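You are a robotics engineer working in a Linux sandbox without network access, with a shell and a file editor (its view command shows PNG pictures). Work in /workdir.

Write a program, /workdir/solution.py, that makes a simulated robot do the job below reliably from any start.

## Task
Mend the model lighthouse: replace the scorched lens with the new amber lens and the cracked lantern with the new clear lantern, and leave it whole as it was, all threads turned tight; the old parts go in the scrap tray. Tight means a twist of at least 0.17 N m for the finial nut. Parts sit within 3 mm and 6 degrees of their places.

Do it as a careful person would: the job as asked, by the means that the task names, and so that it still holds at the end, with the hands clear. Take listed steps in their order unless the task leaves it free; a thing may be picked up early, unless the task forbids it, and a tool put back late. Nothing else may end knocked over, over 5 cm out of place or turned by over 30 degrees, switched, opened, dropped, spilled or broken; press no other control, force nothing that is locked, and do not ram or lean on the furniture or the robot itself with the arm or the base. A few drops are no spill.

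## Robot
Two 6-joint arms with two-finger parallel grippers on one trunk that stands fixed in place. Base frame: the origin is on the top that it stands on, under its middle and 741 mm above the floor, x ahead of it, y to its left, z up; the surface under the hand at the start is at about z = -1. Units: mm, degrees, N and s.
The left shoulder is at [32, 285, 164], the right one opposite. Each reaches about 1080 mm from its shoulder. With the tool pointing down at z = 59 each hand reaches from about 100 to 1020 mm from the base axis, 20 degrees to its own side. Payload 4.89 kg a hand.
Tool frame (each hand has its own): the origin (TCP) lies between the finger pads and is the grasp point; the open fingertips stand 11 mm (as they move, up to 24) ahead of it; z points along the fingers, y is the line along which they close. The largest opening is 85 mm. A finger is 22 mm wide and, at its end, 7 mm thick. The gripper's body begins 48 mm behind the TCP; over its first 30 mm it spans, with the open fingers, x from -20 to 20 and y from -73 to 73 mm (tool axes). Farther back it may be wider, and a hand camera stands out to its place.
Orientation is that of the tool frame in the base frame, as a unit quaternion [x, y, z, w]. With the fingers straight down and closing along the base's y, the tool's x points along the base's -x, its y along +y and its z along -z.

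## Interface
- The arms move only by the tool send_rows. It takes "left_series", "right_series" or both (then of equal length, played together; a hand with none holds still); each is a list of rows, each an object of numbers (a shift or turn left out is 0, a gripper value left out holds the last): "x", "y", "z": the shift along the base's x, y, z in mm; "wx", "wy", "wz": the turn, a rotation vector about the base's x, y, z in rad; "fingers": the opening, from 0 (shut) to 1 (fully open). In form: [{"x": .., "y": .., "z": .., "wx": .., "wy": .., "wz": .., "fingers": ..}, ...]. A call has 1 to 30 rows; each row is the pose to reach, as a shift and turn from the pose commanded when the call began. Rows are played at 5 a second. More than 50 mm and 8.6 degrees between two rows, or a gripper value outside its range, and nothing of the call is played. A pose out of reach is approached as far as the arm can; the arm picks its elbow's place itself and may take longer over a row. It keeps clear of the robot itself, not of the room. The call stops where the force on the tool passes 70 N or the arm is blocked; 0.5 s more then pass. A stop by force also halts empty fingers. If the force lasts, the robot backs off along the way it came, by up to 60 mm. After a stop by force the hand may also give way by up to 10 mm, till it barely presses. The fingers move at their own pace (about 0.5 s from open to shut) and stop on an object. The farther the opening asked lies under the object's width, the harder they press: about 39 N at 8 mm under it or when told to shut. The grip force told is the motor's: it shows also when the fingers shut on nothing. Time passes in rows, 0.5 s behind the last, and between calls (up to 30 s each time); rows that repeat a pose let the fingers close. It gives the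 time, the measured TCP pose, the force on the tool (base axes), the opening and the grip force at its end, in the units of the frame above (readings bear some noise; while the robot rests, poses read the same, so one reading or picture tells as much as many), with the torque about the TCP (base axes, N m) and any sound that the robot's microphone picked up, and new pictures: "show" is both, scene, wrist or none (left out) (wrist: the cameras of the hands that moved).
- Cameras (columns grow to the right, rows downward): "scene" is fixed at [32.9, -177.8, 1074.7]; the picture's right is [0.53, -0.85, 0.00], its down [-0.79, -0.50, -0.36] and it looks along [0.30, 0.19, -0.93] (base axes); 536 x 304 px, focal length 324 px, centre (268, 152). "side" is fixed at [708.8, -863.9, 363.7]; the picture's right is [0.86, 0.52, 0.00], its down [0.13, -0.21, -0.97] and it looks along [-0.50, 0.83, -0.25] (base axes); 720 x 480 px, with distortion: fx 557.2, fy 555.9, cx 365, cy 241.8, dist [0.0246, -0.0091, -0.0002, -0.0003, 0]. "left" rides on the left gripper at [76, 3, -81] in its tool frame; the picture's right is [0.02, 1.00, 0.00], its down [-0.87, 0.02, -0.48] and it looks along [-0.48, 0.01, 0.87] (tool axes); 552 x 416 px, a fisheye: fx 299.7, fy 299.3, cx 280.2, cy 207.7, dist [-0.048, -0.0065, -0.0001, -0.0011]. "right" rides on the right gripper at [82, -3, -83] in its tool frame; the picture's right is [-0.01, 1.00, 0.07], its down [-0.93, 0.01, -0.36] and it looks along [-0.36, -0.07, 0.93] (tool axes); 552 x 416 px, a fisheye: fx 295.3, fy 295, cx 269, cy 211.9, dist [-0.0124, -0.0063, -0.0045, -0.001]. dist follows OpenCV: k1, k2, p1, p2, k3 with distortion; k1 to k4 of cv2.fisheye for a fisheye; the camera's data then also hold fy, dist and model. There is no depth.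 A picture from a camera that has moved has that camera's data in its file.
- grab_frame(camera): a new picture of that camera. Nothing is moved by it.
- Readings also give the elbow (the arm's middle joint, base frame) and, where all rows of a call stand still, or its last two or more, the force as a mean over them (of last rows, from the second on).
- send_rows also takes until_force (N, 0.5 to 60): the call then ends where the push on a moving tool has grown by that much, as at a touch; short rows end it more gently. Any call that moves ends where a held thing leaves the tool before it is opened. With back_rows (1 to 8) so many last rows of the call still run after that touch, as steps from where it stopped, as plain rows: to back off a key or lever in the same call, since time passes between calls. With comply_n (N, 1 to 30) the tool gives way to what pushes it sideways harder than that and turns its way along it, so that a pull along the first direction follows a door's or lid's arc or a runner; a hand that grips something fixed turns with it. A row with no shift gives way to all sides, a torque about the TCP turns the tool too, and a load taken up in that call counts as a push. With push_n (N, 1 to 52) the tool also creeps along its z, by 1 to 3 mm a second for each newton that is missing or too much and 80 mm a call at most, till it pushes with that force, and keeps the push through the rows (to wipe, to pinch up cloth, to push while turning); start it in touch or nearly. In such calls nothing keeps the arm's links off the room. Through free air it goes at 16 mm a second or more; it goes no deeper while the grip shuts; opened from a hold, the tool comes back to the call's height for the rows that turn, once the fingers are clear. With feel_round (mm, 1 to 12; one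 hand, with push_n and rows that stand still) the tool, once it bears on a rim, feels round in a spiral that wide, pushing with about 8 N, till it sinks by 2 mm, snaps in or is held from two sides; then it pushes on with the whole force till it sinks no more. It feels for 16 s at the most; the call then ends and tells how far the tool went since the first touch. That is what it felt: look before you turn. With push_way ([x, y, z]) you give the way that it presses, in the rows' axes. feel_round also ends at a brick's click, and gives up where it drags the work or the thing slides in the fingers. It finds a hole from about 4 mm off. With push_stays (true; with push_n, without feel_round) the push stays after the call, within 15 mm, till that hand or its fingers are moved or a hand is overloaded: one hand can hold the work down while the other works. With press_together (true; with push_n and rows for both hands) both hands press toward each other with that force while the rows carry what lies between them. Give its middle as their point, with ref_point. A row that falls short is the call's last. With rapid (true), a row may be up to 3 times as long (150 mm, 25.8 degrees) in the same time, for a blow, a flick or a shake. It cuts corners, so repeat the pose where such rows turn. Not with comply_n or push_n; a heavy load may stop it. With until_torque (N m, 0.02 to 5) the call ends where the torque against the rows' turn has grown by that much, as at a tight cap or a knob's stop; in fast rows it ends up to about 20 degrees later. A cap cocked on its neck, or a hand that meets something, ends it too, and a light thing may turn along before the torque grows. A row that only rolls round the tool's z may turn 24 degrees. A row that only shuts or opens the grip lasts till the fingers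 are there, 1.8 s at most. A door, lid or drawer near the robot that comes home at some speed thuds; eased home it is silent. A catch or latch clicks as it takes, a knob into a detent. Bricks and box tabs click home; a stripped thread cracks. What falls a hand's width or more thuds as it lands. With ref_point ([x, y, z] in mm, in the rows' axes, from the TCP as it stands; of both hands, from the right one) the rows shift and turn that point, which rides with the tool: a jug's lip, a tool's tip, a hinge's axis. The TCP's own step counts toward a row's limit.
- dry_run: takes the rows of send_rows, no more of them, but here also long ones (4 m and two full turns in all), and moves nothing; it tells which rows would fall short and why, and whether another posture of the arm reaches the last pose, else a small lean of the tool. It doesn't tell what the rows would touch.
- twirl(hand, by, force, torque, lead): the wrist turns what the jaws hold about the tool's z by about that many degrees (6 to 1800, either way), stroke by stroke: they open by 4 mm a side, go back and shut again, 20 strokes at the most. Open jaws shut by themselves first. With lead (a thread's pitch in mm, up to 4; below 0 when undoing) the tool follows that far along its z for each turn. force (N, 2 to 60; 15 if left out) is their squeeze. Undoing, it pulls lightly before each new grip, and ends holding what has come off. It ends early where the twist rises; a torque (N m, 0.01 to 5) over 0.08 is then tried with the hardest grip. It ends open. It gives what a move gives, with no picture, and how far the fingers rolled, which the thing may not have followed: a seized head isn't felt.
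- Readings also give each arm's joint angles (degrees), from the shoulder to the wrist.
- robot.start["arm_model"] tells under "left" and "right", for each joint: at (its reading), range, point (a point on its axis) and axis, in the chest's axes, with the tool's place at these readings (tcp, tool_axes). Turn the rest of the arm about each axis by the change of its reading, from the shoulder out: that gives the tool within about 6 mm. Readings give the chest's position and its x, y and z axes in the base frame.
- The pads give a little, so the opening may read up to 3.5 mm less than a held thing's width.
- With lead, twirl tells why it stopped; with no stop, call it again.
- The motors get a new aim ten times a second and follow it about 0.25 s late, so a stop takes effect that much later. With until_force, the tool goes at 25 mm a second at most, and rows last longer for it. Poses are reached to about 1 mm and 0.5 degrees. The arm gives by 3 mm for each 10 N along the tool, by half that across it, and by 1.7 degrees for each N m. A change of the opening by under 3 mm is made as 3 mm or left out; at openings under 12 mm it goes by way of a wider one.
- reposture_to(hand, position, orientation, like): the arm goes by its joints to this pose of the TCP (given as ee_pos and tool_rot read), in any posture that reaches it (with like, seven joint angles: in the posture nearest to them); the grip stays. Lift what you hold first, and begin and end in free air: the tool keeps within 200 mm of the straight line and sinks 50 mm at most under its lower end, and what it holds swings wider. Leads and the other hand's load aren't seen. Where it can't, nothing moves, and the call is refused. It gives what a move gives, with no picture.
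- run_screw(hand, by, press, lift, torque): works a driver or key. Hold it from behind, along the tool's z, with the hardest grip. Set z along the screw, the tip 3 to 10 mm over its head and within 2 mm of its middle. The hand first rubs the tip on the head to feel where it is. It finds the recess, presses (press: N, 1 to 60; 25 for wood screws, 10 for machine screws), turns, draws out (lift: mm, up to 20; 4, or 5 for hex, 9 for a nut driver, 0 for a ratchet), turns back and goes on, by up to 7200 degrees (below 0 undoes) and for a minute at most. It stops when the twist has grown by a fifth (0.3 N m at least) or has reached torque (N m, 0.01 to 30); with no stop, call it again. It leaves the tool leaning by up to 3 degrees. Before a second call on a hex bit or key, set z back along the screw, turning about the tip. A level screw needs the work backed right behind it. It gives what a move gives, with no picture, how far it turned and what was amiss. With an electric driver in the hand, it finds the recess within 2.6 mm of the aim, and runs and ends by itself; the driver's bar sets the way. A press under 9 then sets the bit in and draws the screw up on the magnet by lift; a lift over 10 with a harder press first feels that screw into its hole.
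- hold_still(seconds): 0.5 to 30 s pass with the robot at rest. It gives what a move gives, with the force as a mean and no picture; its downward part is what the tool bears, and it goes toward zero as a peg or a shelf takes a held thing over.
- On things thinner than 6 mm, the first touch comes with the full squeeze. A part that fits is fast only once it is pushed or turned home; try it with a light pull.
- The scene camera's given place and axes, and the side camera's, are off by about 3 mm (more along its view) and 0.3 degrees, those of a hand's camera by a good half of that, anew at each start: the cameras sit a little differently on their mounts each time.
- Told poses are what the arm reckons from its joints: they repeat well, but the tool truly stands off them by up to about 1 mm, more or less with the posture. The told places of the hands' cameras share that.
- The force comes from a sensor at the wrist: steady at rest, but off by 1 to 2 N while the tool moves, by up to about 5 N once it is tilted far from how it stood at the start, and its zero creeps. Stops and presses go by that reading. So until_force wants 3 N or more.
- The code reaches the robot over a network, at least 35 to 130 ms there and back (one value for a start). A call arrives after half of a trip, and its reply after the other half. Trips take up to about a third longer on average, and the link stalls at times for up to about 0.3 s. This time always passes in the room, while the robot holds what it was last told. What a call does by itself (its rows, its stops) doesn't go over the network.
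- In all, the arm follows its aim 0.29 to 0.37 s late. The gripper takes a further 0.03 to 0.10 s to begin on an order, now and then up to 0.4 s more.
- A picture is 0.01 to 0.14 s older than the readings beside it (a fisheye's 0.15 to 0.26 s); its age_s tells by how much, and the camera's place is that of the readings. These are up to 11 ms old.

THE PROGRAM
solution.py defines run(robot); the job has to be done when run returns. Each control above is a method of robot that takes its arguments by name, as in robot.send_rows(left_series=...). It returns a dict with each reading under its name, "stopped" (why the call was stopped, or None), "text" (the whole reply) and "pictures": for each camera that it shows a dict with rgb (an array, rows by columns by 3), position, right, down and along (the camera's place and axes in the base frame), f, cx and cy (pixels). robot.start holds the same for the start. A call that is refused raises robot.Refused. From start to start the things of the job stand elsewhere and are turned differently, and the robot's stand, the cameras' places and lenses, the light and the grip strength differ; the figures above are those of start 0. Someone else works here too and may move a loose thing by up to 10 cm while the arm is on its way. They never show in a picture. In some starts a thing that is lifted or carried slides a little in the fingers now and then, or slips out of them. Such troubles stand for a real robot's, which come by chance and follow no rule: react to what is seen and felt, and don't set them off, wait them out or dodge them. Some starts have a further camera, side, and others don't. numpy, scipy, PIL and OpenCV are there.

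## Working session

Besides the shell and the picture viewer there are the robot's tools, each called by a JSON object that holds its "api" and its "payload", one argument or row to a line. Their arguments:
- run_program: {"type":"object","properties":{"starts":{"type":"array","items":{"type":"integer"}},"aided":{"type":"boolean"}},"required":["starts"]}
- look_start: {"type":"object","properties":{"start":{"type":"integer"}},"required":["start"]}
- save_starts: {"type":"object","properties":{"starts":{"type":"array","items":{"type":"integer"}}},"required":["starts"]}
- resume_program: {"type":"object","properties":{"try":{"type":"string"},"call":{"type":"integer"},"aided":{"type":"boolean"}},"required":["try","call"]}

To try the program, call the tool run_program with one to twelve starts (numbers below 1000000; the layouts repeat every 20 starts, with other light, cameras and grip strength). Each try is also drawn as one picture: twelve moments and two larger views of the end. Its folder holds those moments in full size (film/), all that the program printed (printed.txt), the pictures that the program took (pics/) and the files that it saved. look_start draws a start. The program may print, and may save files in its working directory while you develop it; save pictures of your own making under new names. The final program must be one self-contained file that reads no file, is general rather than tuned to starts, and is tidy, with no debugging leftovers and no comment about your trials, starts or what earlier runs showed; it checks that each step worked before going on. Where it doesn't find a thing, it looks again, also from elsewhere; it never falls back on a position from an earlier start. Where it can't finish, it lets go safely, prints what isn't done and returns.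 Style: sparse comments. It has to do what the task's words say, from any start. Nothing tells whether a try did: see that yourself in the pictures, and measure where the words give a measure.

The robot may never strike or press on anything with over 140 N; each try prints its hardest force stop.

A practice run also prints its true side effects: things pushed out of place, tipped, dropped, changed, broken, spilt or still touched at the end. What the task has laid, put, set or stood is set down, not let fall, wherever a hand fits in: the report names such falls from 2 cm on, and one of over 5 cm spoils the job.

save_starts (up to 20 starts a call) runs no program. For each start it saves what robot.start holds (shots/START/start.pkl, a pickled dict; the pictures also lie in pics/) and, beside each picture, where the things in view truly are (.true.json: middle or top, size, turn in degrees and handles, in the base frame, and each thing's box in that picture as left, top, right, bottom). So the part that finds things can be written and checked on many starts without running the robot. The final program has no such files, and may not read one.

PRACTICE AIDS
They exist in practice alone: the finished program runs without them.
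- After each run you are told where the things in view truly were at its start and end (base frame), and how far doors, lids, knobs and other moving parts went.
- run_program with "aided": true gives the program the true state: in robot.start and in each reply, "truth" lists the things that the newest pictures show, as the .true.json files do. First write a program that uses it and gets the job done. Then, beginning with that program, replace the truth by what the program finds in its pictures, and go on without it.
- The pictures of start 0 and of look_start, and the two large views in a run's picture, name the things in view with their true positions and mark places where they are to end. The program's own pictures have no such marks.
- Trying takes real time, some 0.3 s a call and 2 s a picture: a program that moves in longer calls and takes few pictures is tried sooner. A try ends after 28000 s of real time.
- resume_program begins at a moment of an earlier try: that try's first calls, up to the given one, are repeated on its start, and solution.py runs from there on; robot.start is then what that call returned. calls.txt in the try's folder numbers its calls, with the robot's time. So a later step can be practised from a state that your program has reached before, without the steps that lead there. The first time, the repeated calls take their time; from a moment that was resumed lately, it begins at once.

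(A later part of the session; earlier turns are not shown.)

```bash
cd /workdir && cat src/d_cues.py src/e_arm.py src/f_bench.py
```

```text
# Cues: how much each pixel looks like a thing, with colours taken against the table's.
def red(view):
    return ramp(view.redder, 0.55, 0.75) * ramp(view.bluer, -0.6, -0.4)


def warm(view):
    return ramp(view.redder - view.bluer, 0.3, 0.5)


def yellow(view):
    return warm(view) * ramp(view.redder, 0.75, 0.6) * ramp(view.bluer, 0, -0.15)


def brown(view):
    return warm(view) * ramp(view.redder, 0.45, 0.6)


def grey(view):
    return ramp(view.redder, 0.07, 0.13) * ramp(view.redder, 0.45, 0.35) * ramp(view.bluer, -0.02, 0.04)


def teal(view):
    return ramp(view.bluer - view.redder, 0.12, 0.2) * ramp(view.redder, 0, -0.06) * ramp(view.bluer, 0, 0.05)


def bare(view):
    light = np.log(view.tones[..., 0] + 12)
    rough = cv2.blur(np.abs(light - cv2.GaussianBlur(light, (0, 0), 2)), (3, 3))
    return ramp(np.abs(view.redder), 0.16, 0.12) * ramp(np.abs(view.bluer), 0.22, 0.18) * ramp(rough, 0.035, 0.02)


def coloured(body, cue, view):
    """Whether a body shows its colour in the view."""
    if cue is None:
        return True
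    _, pixels, _, _ = body.outline(view)
    return view.sample(cue(view), 0.85 * pixels + 0.15 * view.project(body.middle)).mean() > 0.3


def blend(views, cue, z):
    """A cue over the table's cells, as a mean over the views, and where it was seen."""
    values, seen = map(np.array, zip(*(view.from_above(cue(view), z) for view in views)))
    return ((values * seen).sum(0) / np.maximum(seen.sum(0), 1)).astype(np.float32), seen.any(0)


def spots(views, cue, radius, z, count=8):
    """Places at a height where a cue stands out as a blob, each with its contrast."""
    values, _ = blend(views, cue, z)
    inner, outer = (ndimage.gaussian_filter(values, k * radius / CELL) for k in (0.55, 1.5))
    contrast = inner - 1.3 * outer
    peaks = (contrast == ndimage.maximum_filter(contrast, int(2 * radius / CELL))) & (contrast > 0.08)
    return sorted(zip(CELLS[peaks] + z * UP, contrast[peaks]), key=lambda spot: -spot[1])[:count]


@dataclass(frozen=True, eq=False)
class Tray:
    centre: np.ndarray
    heading: float
    HALF = np.array([90.0, 68.0])

    def spot(self, along, across=0.0):
        return self.centre + turn(UP, self.heading).apply([along, across, 0])

    def margin(self, points):
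        """How far points lie inside its rim."""
        own = (points - self.centre) @ turn(UP, self.heading).as_matrix()
        return (self.HALF - np.abs(own[..., :2])).min(-1)


def find_tray(views, cue, rim, near=None):
    values, seen = blend(views, cue, rim)
    votes = ((2 * values - 1) * seen).astype(np.float32)
    window = CELLS[:71, :71] - CELLS[35, 35]
    best, tray = 0.5, None
    for heading in range(0, 180, 6):
        margin = Tray(np.zeros(3), heading).margin(window)
        inside, around = ramp(margin, -4, 10), ramp(margin, 4, -10) * (margin > -28)
        merit = cv2.filter2D(votes, -1, 0.6 * inside / inside.sum() - 0.4 * around / around.sum(),
                             borderType=cv2.BORDER_CONSTANT)
        if near is not None:
            merit *= apart(CELLS, near) < 140
        if merit.max() > best:
            best, tray = merit.max(), Tray(CELLS.reshape(-1, 3)[merit.argmax()], heading)
    return tray


class Trouble(Exception):
    """A step did not work."""


class Arm:
    WRIST_RANGE, NEAREST = 168, 272

    def __init__(self, robot, name):
        self.robot, self.name, self.reading = robot, name, robot.start
        self.side = 1 if name == "left" else -1
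        self.base = np.add(robot.start["chest position"], robot.start["arm_model"][name]["point"][0])
        self.mount = np.zeros(6)
        self.ground = None
        self.calibrated = self.resting = False

    def read(self, what):
        return np.array(self.reading[f"{self.name}_{what}"], float)

    @property
    def tcp(self):
        return self.read("ee_pos")

    @property
    def rotation(self):
        return Rotation.from_quat(self.read("tool_rot"))

    @property
    def opening(self):
        return float(self.read("width"))

    @property
    def push(self):
        return self.read("ft_force")[2]

    @property
    def twist(self):
        return self.read("torque")[2]

    @property
    def angles(self):
        """Yaw (unwrapped by the joints), pitch and roll of the tool."""
        joints = self.read("joint angles")
        rough = self.side * (joints[6] - joints[0])
        yaw, roll, pitch = (self.rotation * TOOL_DOWN.inv()).as_euler("ZXY", degrees=True)
        return np.array([rough + (yaw - rough + 180) % 360 - 180, -pitch, roll])

    @property
    def yaw(self):
        return self.angles[0]

    def middle_yaw(self, point):
        """The yaw at a point with the last joint in the middle of its range."""
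        x, y = (point - self.base)[:2]
        return np.degrees(np.arctan2(y, x) + self.side * np.arcsin(min(134 / np.hypot(x, y), 1)))

    def nearest_yaw(self, point, yaw, spare=0):
        middle, span = self.middle_yaw(point), self.WRIST_RANGE - spare
        return np.clip(yaw, middle - span, middle + span)

    def rows(self, poses, opening=None):
        rows, last = [], np.zeros(3)
        for position, rotation in poses:
            spin = (rotation * self.rotation.inv()).as_rotvec()
            last = spin - 2 * np.pi * unit(spin) if spin @ last < -1 else spin
            row = dict(zip(("x", "y", "z", "wx", "wy", "wz"), np.r_[position - self.tcp, last].tolist()))
            rows.append(row if opening is None else dict(row, fingers=min(opening / 85, 1)))
        return {f"{self.name}_series": rows}

    def send(self, poses, opening=None, **stops):
        self.reading = self.robot.send_rows(**self.rows(poses, opening), **stops)
        self.resting = False
        return bool(self.reading["stopped"])

    def rest(self):
        """Lets the arm come to rest, so that its readings and pictures agree."""
        if not self.resting:
            self.reading, self.resting = self.robot.hold_still(seconds=0.5), True

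    def reaches(self, poses):
        return "would fall short" not in self.robot.dry_run(**self.rows(poses))["text"]

    def glide(self, position, yaw=None, pitch=0.0, opening=None, step=40, slack=8, **stops):
        """Goes straight to a pose; tells whether something stopped it."""
        goal = np.array([self.yaw if yaw is None else yaw, pitch, 0])
        count = int(max(np.linalg.norm(position - self.tcp) / step, np.linalg.norm(goal - self.angles) / 8)) + 1
        for left in range(count, 0, -30):
            start, angles, poses = self.tcp, self.angles, []
            for share in np.arange(1, min(left, 30) + 1) / left:
                a = angles + share * (goal - angles)
                rotation = Rotation.from_euler("ZXY", [a[0], a[2], -a[1]], degrees=True) * TOOL_DOWN
                poses.append((start + share * (position - start), rotation))
            if self.send(poses, opening, **stops) or np.linalg.norm(self.tcp - poses[-1][0]) > slack:
                return True
        return False

    def go(self, position, yaw=None, pitch=0.0, opening=None, step=40, slack=8):
        if self.glide(np.asarray(position, float), yaw, pitch, opening, step, slack):
            raise Trouble(f"the {self.name} arm did not get to {np.round(position)}")

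    def shift(self, by, step=20, **stops):
        """Moves without turning; tells whether something stopped it."""
        count = min(int(np.linalg.norm(by) / step) + 1, 30)
        return self.send([(self.tcp + by * (k + 1) / count, self.rotation) for k in range(count)], **stops)

    def settle(self, position, rotation, tolerance=0.5):
        """Takes out what is left of the error across the level."""
        self.rest()
        for gain in (1.0, 0.8, 0.6, 0.5):
            miss = (rotation * self.rotation.inv()).as_rotvec()
            if apart(position, self.tcp) < tolerance and np.degrees(np.linalg.norm(miss[:2])) < 0.4:
                break
            shift = at_height(position - self.tcp, 0)
            self.send([(self.tcp + gain * shift, Rotation.from_rotvec(gain * at_height(miss, 0)) * self.rotation)])

    def roll(self, degrees, rise=0.0, step=23, **stops):
        """Turns about the tool's axis, clockwise from above if positive."""
        count = min(int(abs(degrees) / step) + 1, 30)
        shares = np.arange(1, count + 1) / count
        return self.send([(self.tcp + s * rise * UP, self.rotation * turn(UP, s * degrees)) for s in shares], **stops)

    def fingers(self, opening):
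        self.send([(self.tcp, self.rotation)], opening)
        return self.opening

    def touch_down(self, depth):
        """Sinks gently by up to depth; tells whether it met something."""
        return self.shift(-depth * UP, step=2.0, until_force=4)

    def press(self, force):
        """Bears down on what it holds until the wrist reads this force."""
        for _ in range(4):
            if abs(self.push - force) < 1.5:
                break
            self.shift(UP * np.clip(0.4 * (self.push - force), -9, 9), step=3.0)

    def look(self, held=0.0):
        self.rest()
        picture = self.robot.grab_frame(camera=self.name)["pictures"][self.name]
        view = View(picture, (self.tcp, self.rotation, self.opening, held), self.mount, self.ground)
        self.ground = view.ground
        return view

    def retire(self):
        self.go(at_height(self.tcp, max(self.tcp[2], 350)))
        self.go([380, 240 * self.side, 500], 0)
        self.go([20, 240 * self.side, 520], -60 * self.side)

    def come_out(self):
        self.go([380, 240 * self.side, 500], 0)


@dataclass(eq=False)
class Part:
    """seat: its foot over the gallery's; grip: fingertips over its foot; squeeze: opening under its width."""

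    name: str
    shape: Shape
    cue: object
    seat: float
    grip: float
    squeeze: float
    body: Body = None


class Bench:
    """What is known of the things on the table."""

    GALLERY_HEIGHT, ROCK_RADIUS, TRAY_FLOOR, SCRAP_RIM, SPARES_RIM = 93, 64, 4, 25, 11

    def __init__(self):
        self.nut = Part("finial nut", NUT, yellow, 60.8, 4.5, 25)
        self.roof = Part("roof", ROOF, red, 40.3, 2.2, 5)
        self.old_lantern = Part("cracked lantern", OLD_LANTERN, warm, 3, 17, 4)
        self.old_lens = Part("scorched lens", LENS, brown, 10.3, 5, 4)
        self.lantern = Part("clear lantern", LANTERN, None, 3, 17, 4)
        self.lens = Part("amber lens", LENS, yellow, 10.3, 5, 4)
        self.parts = [self.nut, self.roof, self.old_lantern, self.old_lens, self.lantern, self.lens]
        self.stack = [self.old_lens, self.old_lantern, self.roof, self.nut]
        self.gallery = self.scrap = self.spares = self.clutter = None
        self.bad_spots = []

    @property
    def table(self):
        return self.gallery.point(-self.GALLERY_HEIGHT)[2]

    def tower_shape(self):
        shape = GALLERY
        for part in self.stack:
            shape = shape.carrying(part.shape, part.seat)
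        return shape

    @property
    def tower(self):
        return replace(self.gallery, shape=self.tower_shape())

    @tower.setter
    def tower(self, body):
        self.gallery = replace(body, shape=GALLERY)

    def seated(self, part):
        return Body(part.shape, self.gallery.point(part.seat), self.gallery.scale)

    def loose(self, but=None):
        return [p.body for p in self.parts if p.body and p is not but and p not in self.stack]

    def trays(self):
        return [(t, rim) for t, rim in ((self.scrap, self.SCRAP_RIM), (self.spares, self.SPARES_RIM)) if t]

    def floor(self, point):
        in_tray = any(tray.margin(point) > 0 for tray, _ in self.trays())
        return at_height(point, self.table + self.TRAY_FLOOR * in_tray)

    def chart(self, views):
        """Finds the lighthouse, the trays and all else that stands about; tells whether that worked."""
        shape = self.tower_shape()
        found = [slide(Body(shape, at_height(p, 86), 0.98), views, 22) for p, _ in spots(views, red, 27, 135, 5)]
        tower = max(found, key=lambda body: body.match, default=None)
        if tower is None or tower.match < 0.3:
            return False
        self.tower = fit(tower, views, (3, 3, 6, 0, 0, 2))[0]
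        self.scrap = find_tray(views, grey, self.table + self.SCRAP_RIM)
        self.spares = find_tray(views, teal, self.table + self.SPARES_RIM)
        taken = blend(views, bare, self.table)[0] < 0.55
        taken &= apart(CELLS, tower.foot) > self.ROCK_RADIUS + 25
        for tray, _ in self.trays():
            taken &= tray.margin(CELLS) < -28
        taken &= ndimage.uniform_filter(taken.astype(float), 5) > 0.25
        self.clutter = ndimage.distance_transform_edt(~np.pad(taken[1:-1, 1:-1], 1, constant_values=True)) * CELL
        return self.scrap is not None

    def from_clutter(self, points):
        cells = np.moveaxis((points - CELLS[0, 0])[..., :2] / CELL, -1, 0)
        return ndimage.map_coordinates(self.clutter, cells, order=1)

    def room(self, points, but=None):
        """How far points are, on the level, from the known things that reach up to them."""
        posts = [(self.gallery.foot, self.ROCK_RADIUS, self.table + 25), (self.gallery.foot, 38, self.table + 185)]
        posts += [(b.middle, b.shape.radius + 1, b.middle[2] + b.shape.radius) for b in self.loose(but)]
        gaps = [(apart(points, centre) - radius, top) for centre, radius, top in posts]
        gaps += [(np.abs(tray.margin(points)) - 6, self.table + rim) for tray, rim in self.trays()]
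        return np.min([np.maximum(gap, 3 * (points[..., 2] - top)) for gap, top in gaps], axis=0)

    def crowding(self, tcp, rotation, opening, but=None):
        """How badly a hand at this pose is hemmed in."""
        half, tip = opening / 2, tip_reach(opening)
        hand = [(x, y, z) for x in (-11, 0, 11) for y, z in ((half, tip), (half + 8, tip), (half + 16, tip - 25))]
        hand += [(x, y, z) for x in (-20, 20) for y, z in ((max(half + 30, 64), tip - 55), (74, -70))]
        hand += [(-40, 20, -80), (60, 25, -60), (110, 25, -60)]
        points = tcp + rotation.apply(np.vstack([hand, np.multiply(hand, [1, -1, 1])]))
        return max(0, 14 - self.room(points, but).min()) + np.clip(40 - self.from_clutter(points), 0, None).mean() / 2

    def free_spots(self, arms, near, but=None):
        """Clear places on the table that both arms reach, the best first."""
        cells = CELLS.reshape(-1, 3) + self.table * UP
        merit = np.minimum(np.minimum(self.room(cells, but), self.from_clutter(cells) - 40), 70)
        merit -= 0.12 * apart(cells, near) + 2 * np.clip(190 - cells[:, 0], 0, None)
        for centre, radius in [(arm.base, 300) for arm in arms] + [(spot, 70) for spot in self.bad_spots]:
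            merit -= 500 * (apart(cells, centre) < radius)
        for _ in range(6):
            spot = cells[merit.argmax()]
            yield spot
            merit -= 500 * (apart(cells, spot) < 50)

    def scrap_spots(self, part, arm):
        """Places in the scrap tray that an arm reaches, the best first."""
        places = np.array([self.floor(self.scrap.spot(a, b)) for a in range(-48, 49, 8) for b in range(-28, 29, 7)])
        room = self.room(places, part) - part.shape.radius
        merit = np.minimum(room, 24) + 0.05 * apart(places, self.scrap.centre) + 0.02 * places[:, 0]
        usable = (apart(places, arm.base) > Arm.NEAREST) & (room > 9)
        return places[usable][np.argsort(-merit[usable])]
```

```bash
cd /workdir && cat src/g_job.py
```

```text
class Job:
    LOOKOUTS = [(310, -220, 0), (310, 0, 0), (310, 220, 0), (420, 150, 50), (300, 0, 120), (420, -150, -50)]
    PECKS = [(0, 0), (0, 0), (1, 0), (-1, 0), (0, 1), (0, -1), (2, 0), (-2, 0)]
    THREAD_PITCH, TIGHT, AMPLY_TIGHT = 1.0, 0.205, 0.25

    def __init__(self, robot):
        self.arms = [Arm(robot, "right"), Arm(robot, "left")]
        self.bench = Bench()
        self.held = self.in_hand = None

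    # Getting about

    def look(self):
        return self.arm.look(self.held.shape.radius if self.held else 0.0)

    def travel(self, position, yaw=None, pitch=0.0, opening=None):
        """Goes to a pose, over the top of whatever stands in between."""
        arm, bench = self.arm, self.bench
        yaw = arm.nearest_yaw(position, arm.yaw if yaw is None else yaw)
        if apart(position, arm.tcp) > 30 or abs(yaw - arm.yaw) > 20:
            path = np.linspace(arm.tcp, position, 30)
            clear = 110 if apart(path, bench.gallery.foot).min() > 160 else 240
            clear = max(clear, np.interp(bench.from_clutter(path).min(), [40, 70, 110, 130], [330, 240, 240, 0]))
            z = max(bench.table + clear, position[2])
            slack = max(8, z - bench.table - 235)
            if arm.tcp[2] < z - 5:
                arm.go(at_height(arm.tcp, z), pitch=arm.angles[1], slack=slack)
            arm.go(at_height(position, z), yaw, pitch, opening, slack=slack)
            if z < position[2] + 1:
                return
        arm.go(position, yaw, pitch, opening)

    def best_yaw(self, tcp, opening, part):
        """The handiest yaw at which the hand can come down to a place, or None."""
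        arm = self.arm
        yaws = arm.middle_yaw(tcp) + np.arange(-160, 161, 10)
        cost = [self.bench.crowding(tcp, pointing(y), opening, part) + abs(y - arm.yaw) / 60 for y in yaws]
        for yaw in yaws[np.argsort(cost)]:
            above = [(at_height(tcp, 250), pointing(y)) for y in np.linspace(arm.nearest_yaw(tcp, arm.yaw), yaw, 4)]
            if arm.reaches(above + [(tcp - 3 * UP, pointing(yaw))]):
                return yaw
        return None

    def employ(self, able):
        """Brings an arm to work for which able holds, if need be the other one."""
        if not able(self.arm):
            self.arm.retire()
            self.arm = self.arms[self.arm is self.arms[0]]
            self.arm.come_out()
            self.arm.go([310, 0, 450], 0)
            self.look()
        if not self.arm.calibrated:
            self.calibrate()

    # Finding things

    def lookouts(self):
        for x, y, yaw in self.LOOKOUTS:
            if self.arm.tcp[2] < 330:
                self.arm.go(at_height(self.arm.tcp, 340))
            self.arm.go([x, -y * self.arm.side, 450], -yaw * self.arm.side)
            yield self.look()

    def survey(self):
        self.arms[1].retire()
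        views = []
        for view in self.lookouts():
            views.append(view)
            if len(views) >= 3 and self.bench.chart(views[-3:]):
                break
        else:
            raise Trouble("the lighthouse or the scrap tray is not to be seen")
        bench = self.bench
        for part in (bench.lens, bench.lantern) if bench.spares else ():
            part.body = slide(Body(part.shape, bench.floor(bench.spares.centre), bench.gallery.scale), views[-3:], 95)

    def spot_tower(self, views, reach):
        tower = slide(self.bench.tower, views[-1:], reach)
        if tower.match > 0.22:
            tower = fit(tower, views, (3, 3, 0.2 if self.arm.calibrated else 3, 0, 0, 0))[0]
            if tower.match > 0.42:
                self.bench.tower = tower
                return True
        return False

    def find_tower(self, height, back=0.0, opening=None):
        """Brings the tool over the tower, this far above its rod and behind it, and gives the view from there."""
        arm, bench = self.arm, self.bench
        for _ in range(4):
            top = bench.gallery.point(GALLERY.height)
            yaw = arm.nearest_yaw(top, arm.yaw, spare=15)
            self.travel(top + pointing(yaw).apply([-back, 0, -height]), yaw, opening=opening)
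            view = self.look()
            if self.spot_tower([view], 14):
                if apart(bench.gallery.foot, top) < 10:
                    return view
                continue
            arm.go(at_height(arm.tcp, bench.table + 380))
            if not self.spot_tower([self.look()], 130):
                any(self.spot_tower([view], 200) for view in self.lookouts())
        raise Trouble("the lighthouse is not to be seen")

    def calibrate(self):
        """Learns how the camera sits on the hand by looking at the tower from all round."""
        arm, bench = self.arm, self.bench
        views = [self.find_tower(100, opening=85)]
        top = bench.gallery.point(GALLERY.height + 20)
        yaw = arm.yaw
        for back, rise, pitch in ((45, 35, 0), (0, 10, -22), (0, 10, 22)):
            position = top + pointing(yaw).apply([-back, 0, -rise])
            if arm.reaches([(position, pointing(yaw, pitch))]):
                arm.go(position, yaw, pitch)
                views.append(self.look())
        arm.go(top, yaw)
        for offset in (120, 30, -60, -150):
            arm.roll(arm.yaw - arm.middle_yaw(top) - offset)
            views.append(self.look())
        arm.go(top + 80 * UP)
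        views.append(self.look())
        tower, change = fit(bench.tower, views, (5, 5, 5, 0, 0, 3), (2, 2, 2, 0.2, 0.2, 0.2), (12, 9, 6, 4, 3, 2, 1.5, 1.5))
        if tower.match < 0.42:
            raise Trouble("the views of the lighthouse do not agree")
        bench.tower = tower
        arm.mount, arm.calibrated = arm.mount + change, True

    def recognise(self, part, guess, views, reach):
        body = slide(guess, views[-1:], reach)
        if body.match < 0.2:
            return None
        body = fit(body, views, (3, 3, 1, 0, 0, 0.3))[0]
        return body if body.match > 0.42 and coloured(body, part.cue, views[-1]) else None

    def guesses(self, part):
        """Where a part may be: where it was last, then wherever it seems to show from farther off."""
        bench = self.bench
        last = part.body.foot if part.body else bench.gallery.foot
        if part.body:
            yield part.body
        for view in self.lookouts():
            upright = Body(part.shape, bench.floor(last), bench.gallery.scale)
            if part.cue:
                places = [(p, 16) for p, _ in spots([view], part.cue, part.shape.radius, bench.table + 14, 12)]
            else:
                places = [(last, 180)]
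            found = [slide(replace(upright, foot=bench.floor(p)), [view], reach) for p, reach in places]
            found = [b for b in found if b.match > 0.25 and all(apart(b.foot, o.foot) > 20 for o in bench.loose(part))]
            yield from sorted(found, key=lambda b: apart(b.foot, last) / 1000 - b.match)[:2]

    def width(self, part):
        return 2 * part.shape.radius * self.bench.gallery.scale

    def grip_point(self, part, body):
        return body.foot + (part.grip + tip_reach(self.width(part))) * UP

    def find(self, part):
        """Brings the open hand over a loose part and gives the view from there."""
        opening = self.width(part) + 16
        for guess in self.guesses(part):
            self.employ(lambda arm: apart(arm.base, guess.foot) > Arm.NEAREST)
            tcp = self.grip_point(part, guess)
            self.travel(tcp + 90 * UP, self.best_yaw(tcp, opening, part), opening=opening)
            view = self.look()
            body = self.recognise(part, guess, [view], 18)
            if body:
                part.body = body
                return view
        raise Trouble(f"the {part.name} is not to be found")

    # Holding things

    @property
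    def load(self):
        """The held part as it is in the room."""
        arm, own = self.arm, self.in_hand
        return replace(own, foot=arm.tcp + arm.rotation.apply(own.foot), rotation=arm.rotation * own.rotation)

    @load.setter
    def load(self, body):
        back = self.arm.rotation.inv()
        self.in_hand = replace(body, foot=back.apply(body.foot - self.arm.tcp), rotation=back * body.rotation)

    def holding(self, part):
        return abs(self.arm.opening - self.width(part) + 0.7) < 2.8 and self.arm.read("grip_force") > 8

    def shut_on(self, part):
        self.arm.fingers(max(self.width(part) - part.squeeze, 0))
        if not self.holding(part):
            self.arm.fingers(self.width(part) + 16)
            raise Trouble(f"the fingers missed the {part.name}")

    def note_load(self, part, body):
        self.held = part
        body = replace(body, rotation=turn(UP, self.arm.yaw))
        self.load = fit(body, [self.arm.look()], (1, 1, 0.05, 0.1, 0.3, 1))[0]

    def check_load(self):
        """Looks whether the held part has slid in the fingers."""
        view, before = self.arm.look(), self.load
        guesses = [before.changed(np.array([0, 0, -drop, 0, lean, 0])) for drop in (0, 3, 6, 10) for lean in (0, -9, 9)]
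        best = fit(before, [view], (0.5, 0.5, 0.03, 0.1, 0.3, 0), reaches=(2, 1.5, 1.5))[0]
        if best.match > 0.85 * min(before.match, 0.85) and apart(best.middle, before.middle) < 0.7:
            self.load = best
            return
        best = fit(before, [view], (2, 2, 2, 0.3, 4, 0))[0]
        if best.match < 0.8 * before.match:
            guesses = sorted((slide(g, [view], 5) for g in guesses), key=lambda body: -body.match)[:4]
            best = max([best] + [fit(g, [view], (3, 3, 3, 0.3, 8, 0))[0] for g in guesses], key=lambda body: body.match)
        self.load = best

    def lower_round(self, part, body):
        """Lowers the open fingers round a part."""
        tcp = self.grip_point(part, body)
        self.arm.settle(tcp, pointing(self.arm.yaw), 1.0)
        if self.arm.shift(UP * (tcp[2] - self.arm.tcp[2]), step=4, until_force=5):
            self.arm.shift(1.5 * UP)
            if self.arm.tcp[2] > tcp[2] + 4:
                raise Trouble(f"the fingers met something beside the {part.name}")

    def pick_up(self, part):
        views = [self.find(part)]
        arm = self.arm
        arm.go(self.grip_point(part, part.body) + (part.shape.height - part.grip + 8) * UP)
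        for lower in (True, False):
            views.append(self.look())
            body = self.recognise(part, part.body, views, 4)
            if not body:
                raise Trouble(f"the {part.name} has moved")
            part.body = body
            if lower:
                self.lower_round(part, body)
        self.shut_on(part)
        self.note_load(part, part.body)
        arm.go(arm.tcp + 40 * UP, step=15)

    def take_off(self, part):
        arm, bench = self.arm, self.bench
        views = [self.find_tower(40, opening=self.width(part) + 16)]
        body = self.recognise(part, bench.seated(part), views, 2)
        if not body:
            raise Trouble(f"the {part.name} is not on the tower")
        arm.go(self.grip_point(part, body) + (part.shape.height - part.grip + 5) * UP)
        self.lower_round(part, body)
        body = self.recognise(part, body, views + [self.look()], 2)
        if not body:
            raise Trouble("the lighthouse has moved")
        arm.settle(body.foot, pointing(arm.yaw), 0.6)
        self.shut_on(part)
        self.lift_off(part, body)

    def lift_off(self, part, body):
        self.note_load(part, body)
        self.bench.stack.remove(part)
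        part.body = body
        if self.arm.shift(UP * (self.bench.gallery.point(GALLERY.height + 10) - body.foot)[2], step=5, until_force=9):
            raise Trouble(f"the {part.name} did not come off the rod")

    def take(self, part):
        if self.held is part:
            return
        if part not in self.bench.stack:
            self.pick_up(part)
        elif part is self.bench.nut:
            self.unscrew()
        else:
            self.take_off(part)

    def pose_for(self, foot, yaw):
        """The TCP and pitch that stand the held part upright at a place."""
        axis = self.in_hand.axis
        pitch = np.degrees(np.arctan2(-axis[0], -axis[2]))
        pitch = pitch if abs(pitch) > 1.5 else 0.0
        return foot - pointing(yaw, pitch).apply(self.in_hand.foot), pitch

    def release(self):
        part, arm = self.held, self.arm
        part.body = replace(self.load, rotation=LEVEL, scale=self.bench.gallery.scale)
        arm.fingers(self.width(part) + 12)
        self.held = None

    def set_down(self, places):
        """Stands the held part on the first of the places that the hand gets to."""
        part, arm = self.held, self.arm
        for place in places:
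            yaw = self.best_yaw(self.pose_for(place, arm.yaw)[0], self.width(part) + 12, part)
            if yaw is not None:
                break
        else:
            raise Trouble(f"there is no place for the {part.name}")
        self.travel(self.pose_for(place + 50 * UP, yaw)[0], yaw)
        self.check_load()
        tcp, pitch = self.pose_for(place + 8 * UP, yaw)
        if arm.glide(tcp, yaw, pitch, step=5, until_force=5) or not arm.touch_down(18) \
                or self.load.foot[2] > place[2] + 6 or not self.holding(part):
            self.bench.bad_spots.append(place)
            raise Trouble(f"the {part.name} did not come to stand")
        self.release()
        arm.shift(50 * UP)

    def put_on_rod(self, entry, deep_enough):
        """Lowers the held part over the rod, through its tight entry, until it rests deep enough."""
        part, arm, bench = self.held, self.arm, self.bench
        view = self.find_tower(self.in_hand.foot[2] + 25, back=45)
        yaw = arm.yaw
        arm.go(self.pose_for(bench.gallery.point(GALLERY.height + 14), yaw)[0], yaw)
        if part is not bench.roof and not self.spot_tower([view, self.look()], 3):
            raise Trouble("the lighthouse has moved")
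        for peck in self.PECKS:
            self.check_load()
            foot = at_height(bench.gallery.foot, min(self.load.foot[2], bench.gallery.point(entry + 4)[2]))
            tcp, pitch = self.pose_for(foot + pointing(yaw).apply([*peck, 0]), yaw)
            if abs(pitch - arm.angles[1]) > 1 or arm.tcp[2] > tcp[2] + 2:
                arm.glide(tcp, yaw, pitch, step=4, until_force=4)
            arm.settle(tcp, pointing(yaw, pitch))
            met = arm.touch_down(self.load.foot[2] - bench.gallery.point(part.seat - 4)[2])
            if not met or not self.holding(part):
                break
            if self.load.foot[2] < bench.gallery.point(deep_enough)[2]:
                return
            arm.shift(2.5 * UP)
        raise Trouble(f"the {part.name} did not go onto the tower")

    # The nut

    def grip_nut(self, foot, way):
        """Takes the nut anew, with the wrist wound back for a stroke one way (1 tightens)."""
        arm, nut = self.arm, self.bench.nut
        self.held = None
        arm.fingers(self.width(nut) + 12)
        tcp = self.grip_point(nut, Body(NUT, foot, 1.0))
        arm.roll(arm.yaw - arm.middle_yaw(tcp) - way * Arm.WRIST_RANGE, rise=tcp[2] - arm.tcp[2])
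        arm.settle(tcp, pointing(arm.yaw), 0.6)
        unloaded = arm.push, arm.twist
        self.shut_on(nut)
        return unloaded

    def stroke_left(self, way):
        return self.arm.yaw - self.arm.middle_yaw(self.arm.tcp) + way * Arm.WRIST_RANGE

    def reach_for_nut(self):
        bench, nut = self.bench, self.bench.nut
        views = [self.find_tower(60, opening=self.width(nut) + 16)]
        body = max((fit(replace(bench.seated(nut), foot=bench.gallery.point(nut.seat + z)), views,
                        (0.2, 0.2, 2, 0, 0, 0))[0] for z in (0, 3, 6)), key=lambda b: b.match)
        foot = at_height(bench.gallery.foot, body.foot[2])
        self.lower_round(nut, replace(body, foot=foot))
        if not self.spot_tower(views + [self.look()], 3):
            raise Trouble("the lighthouse has moved")
        return at_height(bench.gallery.foot, foot[2])

    def comes_free(self, unloaded):
        """Tries the nut with a light pull."""
        self.arm.press(unloaded)
        start = self.arm.tcp[2]
        for _ in range(8):
            if self.arm.push < unloaded - 1.5:
                return False
            if self.arm.tcp[2] > start + 3:
                return True
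            self.arm.shift(1.0 * UP)
        return False

    def loosen(self, unloaded, slack):
        """Breaks the nut loose, bearing down so that the tower does not turn along."""
        arm = self.arm
        for force in (20, 20, 20, 20, 24, 28, 32, 32, 32, 32):
            arm.press(unloaded + force)
            arm.roll(-5)
            if slack - arm.twist < 0.06:
                break
        arm.press(unloaded + 6)

    def unscrew(self):
        arm, nut = self.arm, self.bench.nut
        foot, turns = self.reach_for_nut(), 0.0
        for stroke in range(16):
            unloaded, slack = self.grip_nut(foot + min(turns, 7) * self.THREAD_PITCH * UP, -1)
            begun = arm.yaw
            if stroke == 0:
                self.loosen(unloaded, slack)
            arm.roll(self.stroke_left(-1), push_n=6)
            turns += (arm.yaw - begun) / 360
            if turns > 5 and self.comes_free(unloaded):
                body = Body(NUT, arm.tcp - self.grip_point(nut, Body(NUT, np.zeros(3), 1.0)), self.bench.gallery.scale)
                self.lift_off(nut, fit(body, [arm.look()], (0.1, 0.1, 2, 0, 0, 0.5))[0])
                return
        raise Trouble("the nut does not come off")

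    def screw_on(self):
        arm, bench = self.arm, self.bench
        foot = self.load.foot if self.held else self.reach_for_nut()
        seat = bench.seated(bench.nut).foot
        for _ in range(14):
            _, slack = self.grip_nut(at_height(seat, max(foot[2], seat[2])), 1)
            begun = arm.yaw
            snug = arm.roll(self.stroke_left(1), step=12, push_n=11, until_torque=0.07) or arm.twist - slack > 0.07
            foot = foot - (begun - arm.yaw) / 360 * self.THREAD_PITCH * UP
            if snug and self.tighten(at_height(seat, max(foot[2], seat[2]))):
                return
        raise Trouble("the nut does not get tight")

    def tighten(self, foot):
        arm = self.arm
        unloaded, slack = self.grip_nut(foot, 1)
        twists = [0.0]
        for force in (18, 18, 18, 20, 22, 24, 27, 30):
            arm.press(unloaded + force)
            arm.roll(5 if twists[-1] < 0.12 else 2.5)
            twists.append(arm.twist - slack)
            if twists[-1] > self.AMPLY_TIGHT:
                break
        arm.press(unloaded)
        arm.fingers(self.width(self.bench.nut) + 16)
        return max(twists) > self.TIGHT

    # The steps

    def park(self, part):
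        self.employ(self.reaches_scrap)
        self.take(part)
        self.set_down(self.bench.free_spots(self.arms, self.bench.gallery.foot, part))

    def reaches_scrap(self, arm):
        return apart(arm.base, self.bench.scrap.centre) > Arm.NEAREST - 5

    def discard(self, part):
        bench = self.bench
        self.employ(self.reaches_scrap)
        self.take(part)
        self.travel(at_height(bench.scrap.centre, bench.table + 240))
        tray = find_tray([self.look()], grey, bench.table + bench.SCRAP_RIM, bench.scrap.centre)
        bench.scrap = tray or bench.scrap
        self.set_down(bench.scrap_spots(part, self.arm))

    def install(self, part):
        self.take(part)
        self.put_on_rod(self.bench.lens.seat if part is self.bench.lantern else GALLERY.height, part.seat + 3.5)
        self.release()
        self.bench.stack.append(part)
        self.arm.shift(UP * (self.bench.gallery.point(GALLERY.height + 40) - self.arm.tcp)[2])

    def fasten(self, nut):
        if nut not in self.bench.stack:
            self.take(nut)
            self.put_on_rod(GALLERY.height, GALLERY.height - 3)
            self.bench.stack.append(nut)
        self.screw_on()
        self.arm.shift(80 * UP)

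    def steps(self):
        bench = self.bench
        return [(self.park, bench.nut), (self.park, bench.roof), (self.discard, bench.old_lantern),
                (self.discard, bench.old_lens), (self.install, bench.lens), (self.install, bench.lantern),
                (self.install, bench.roof), (self.fasten, bench.nut)]


def run(robot):
    job = Job(robot)
    job.survey()
    for step, part in job.steps():
        for attempt in range(3):
            try:
                step(part)
                break
            except Trouble:
                job.arm.rest()
                if job.held and not job.holding(job.held):
                    job.held = None
                    job.look()
                    job.arm.go(at_height(job.arm.tcp, 350))
                    job.look()
                    return
                job.arm.shift(UP * max(250 - job.arm.tcp[2], 0), step=10)
        else:
            return
```

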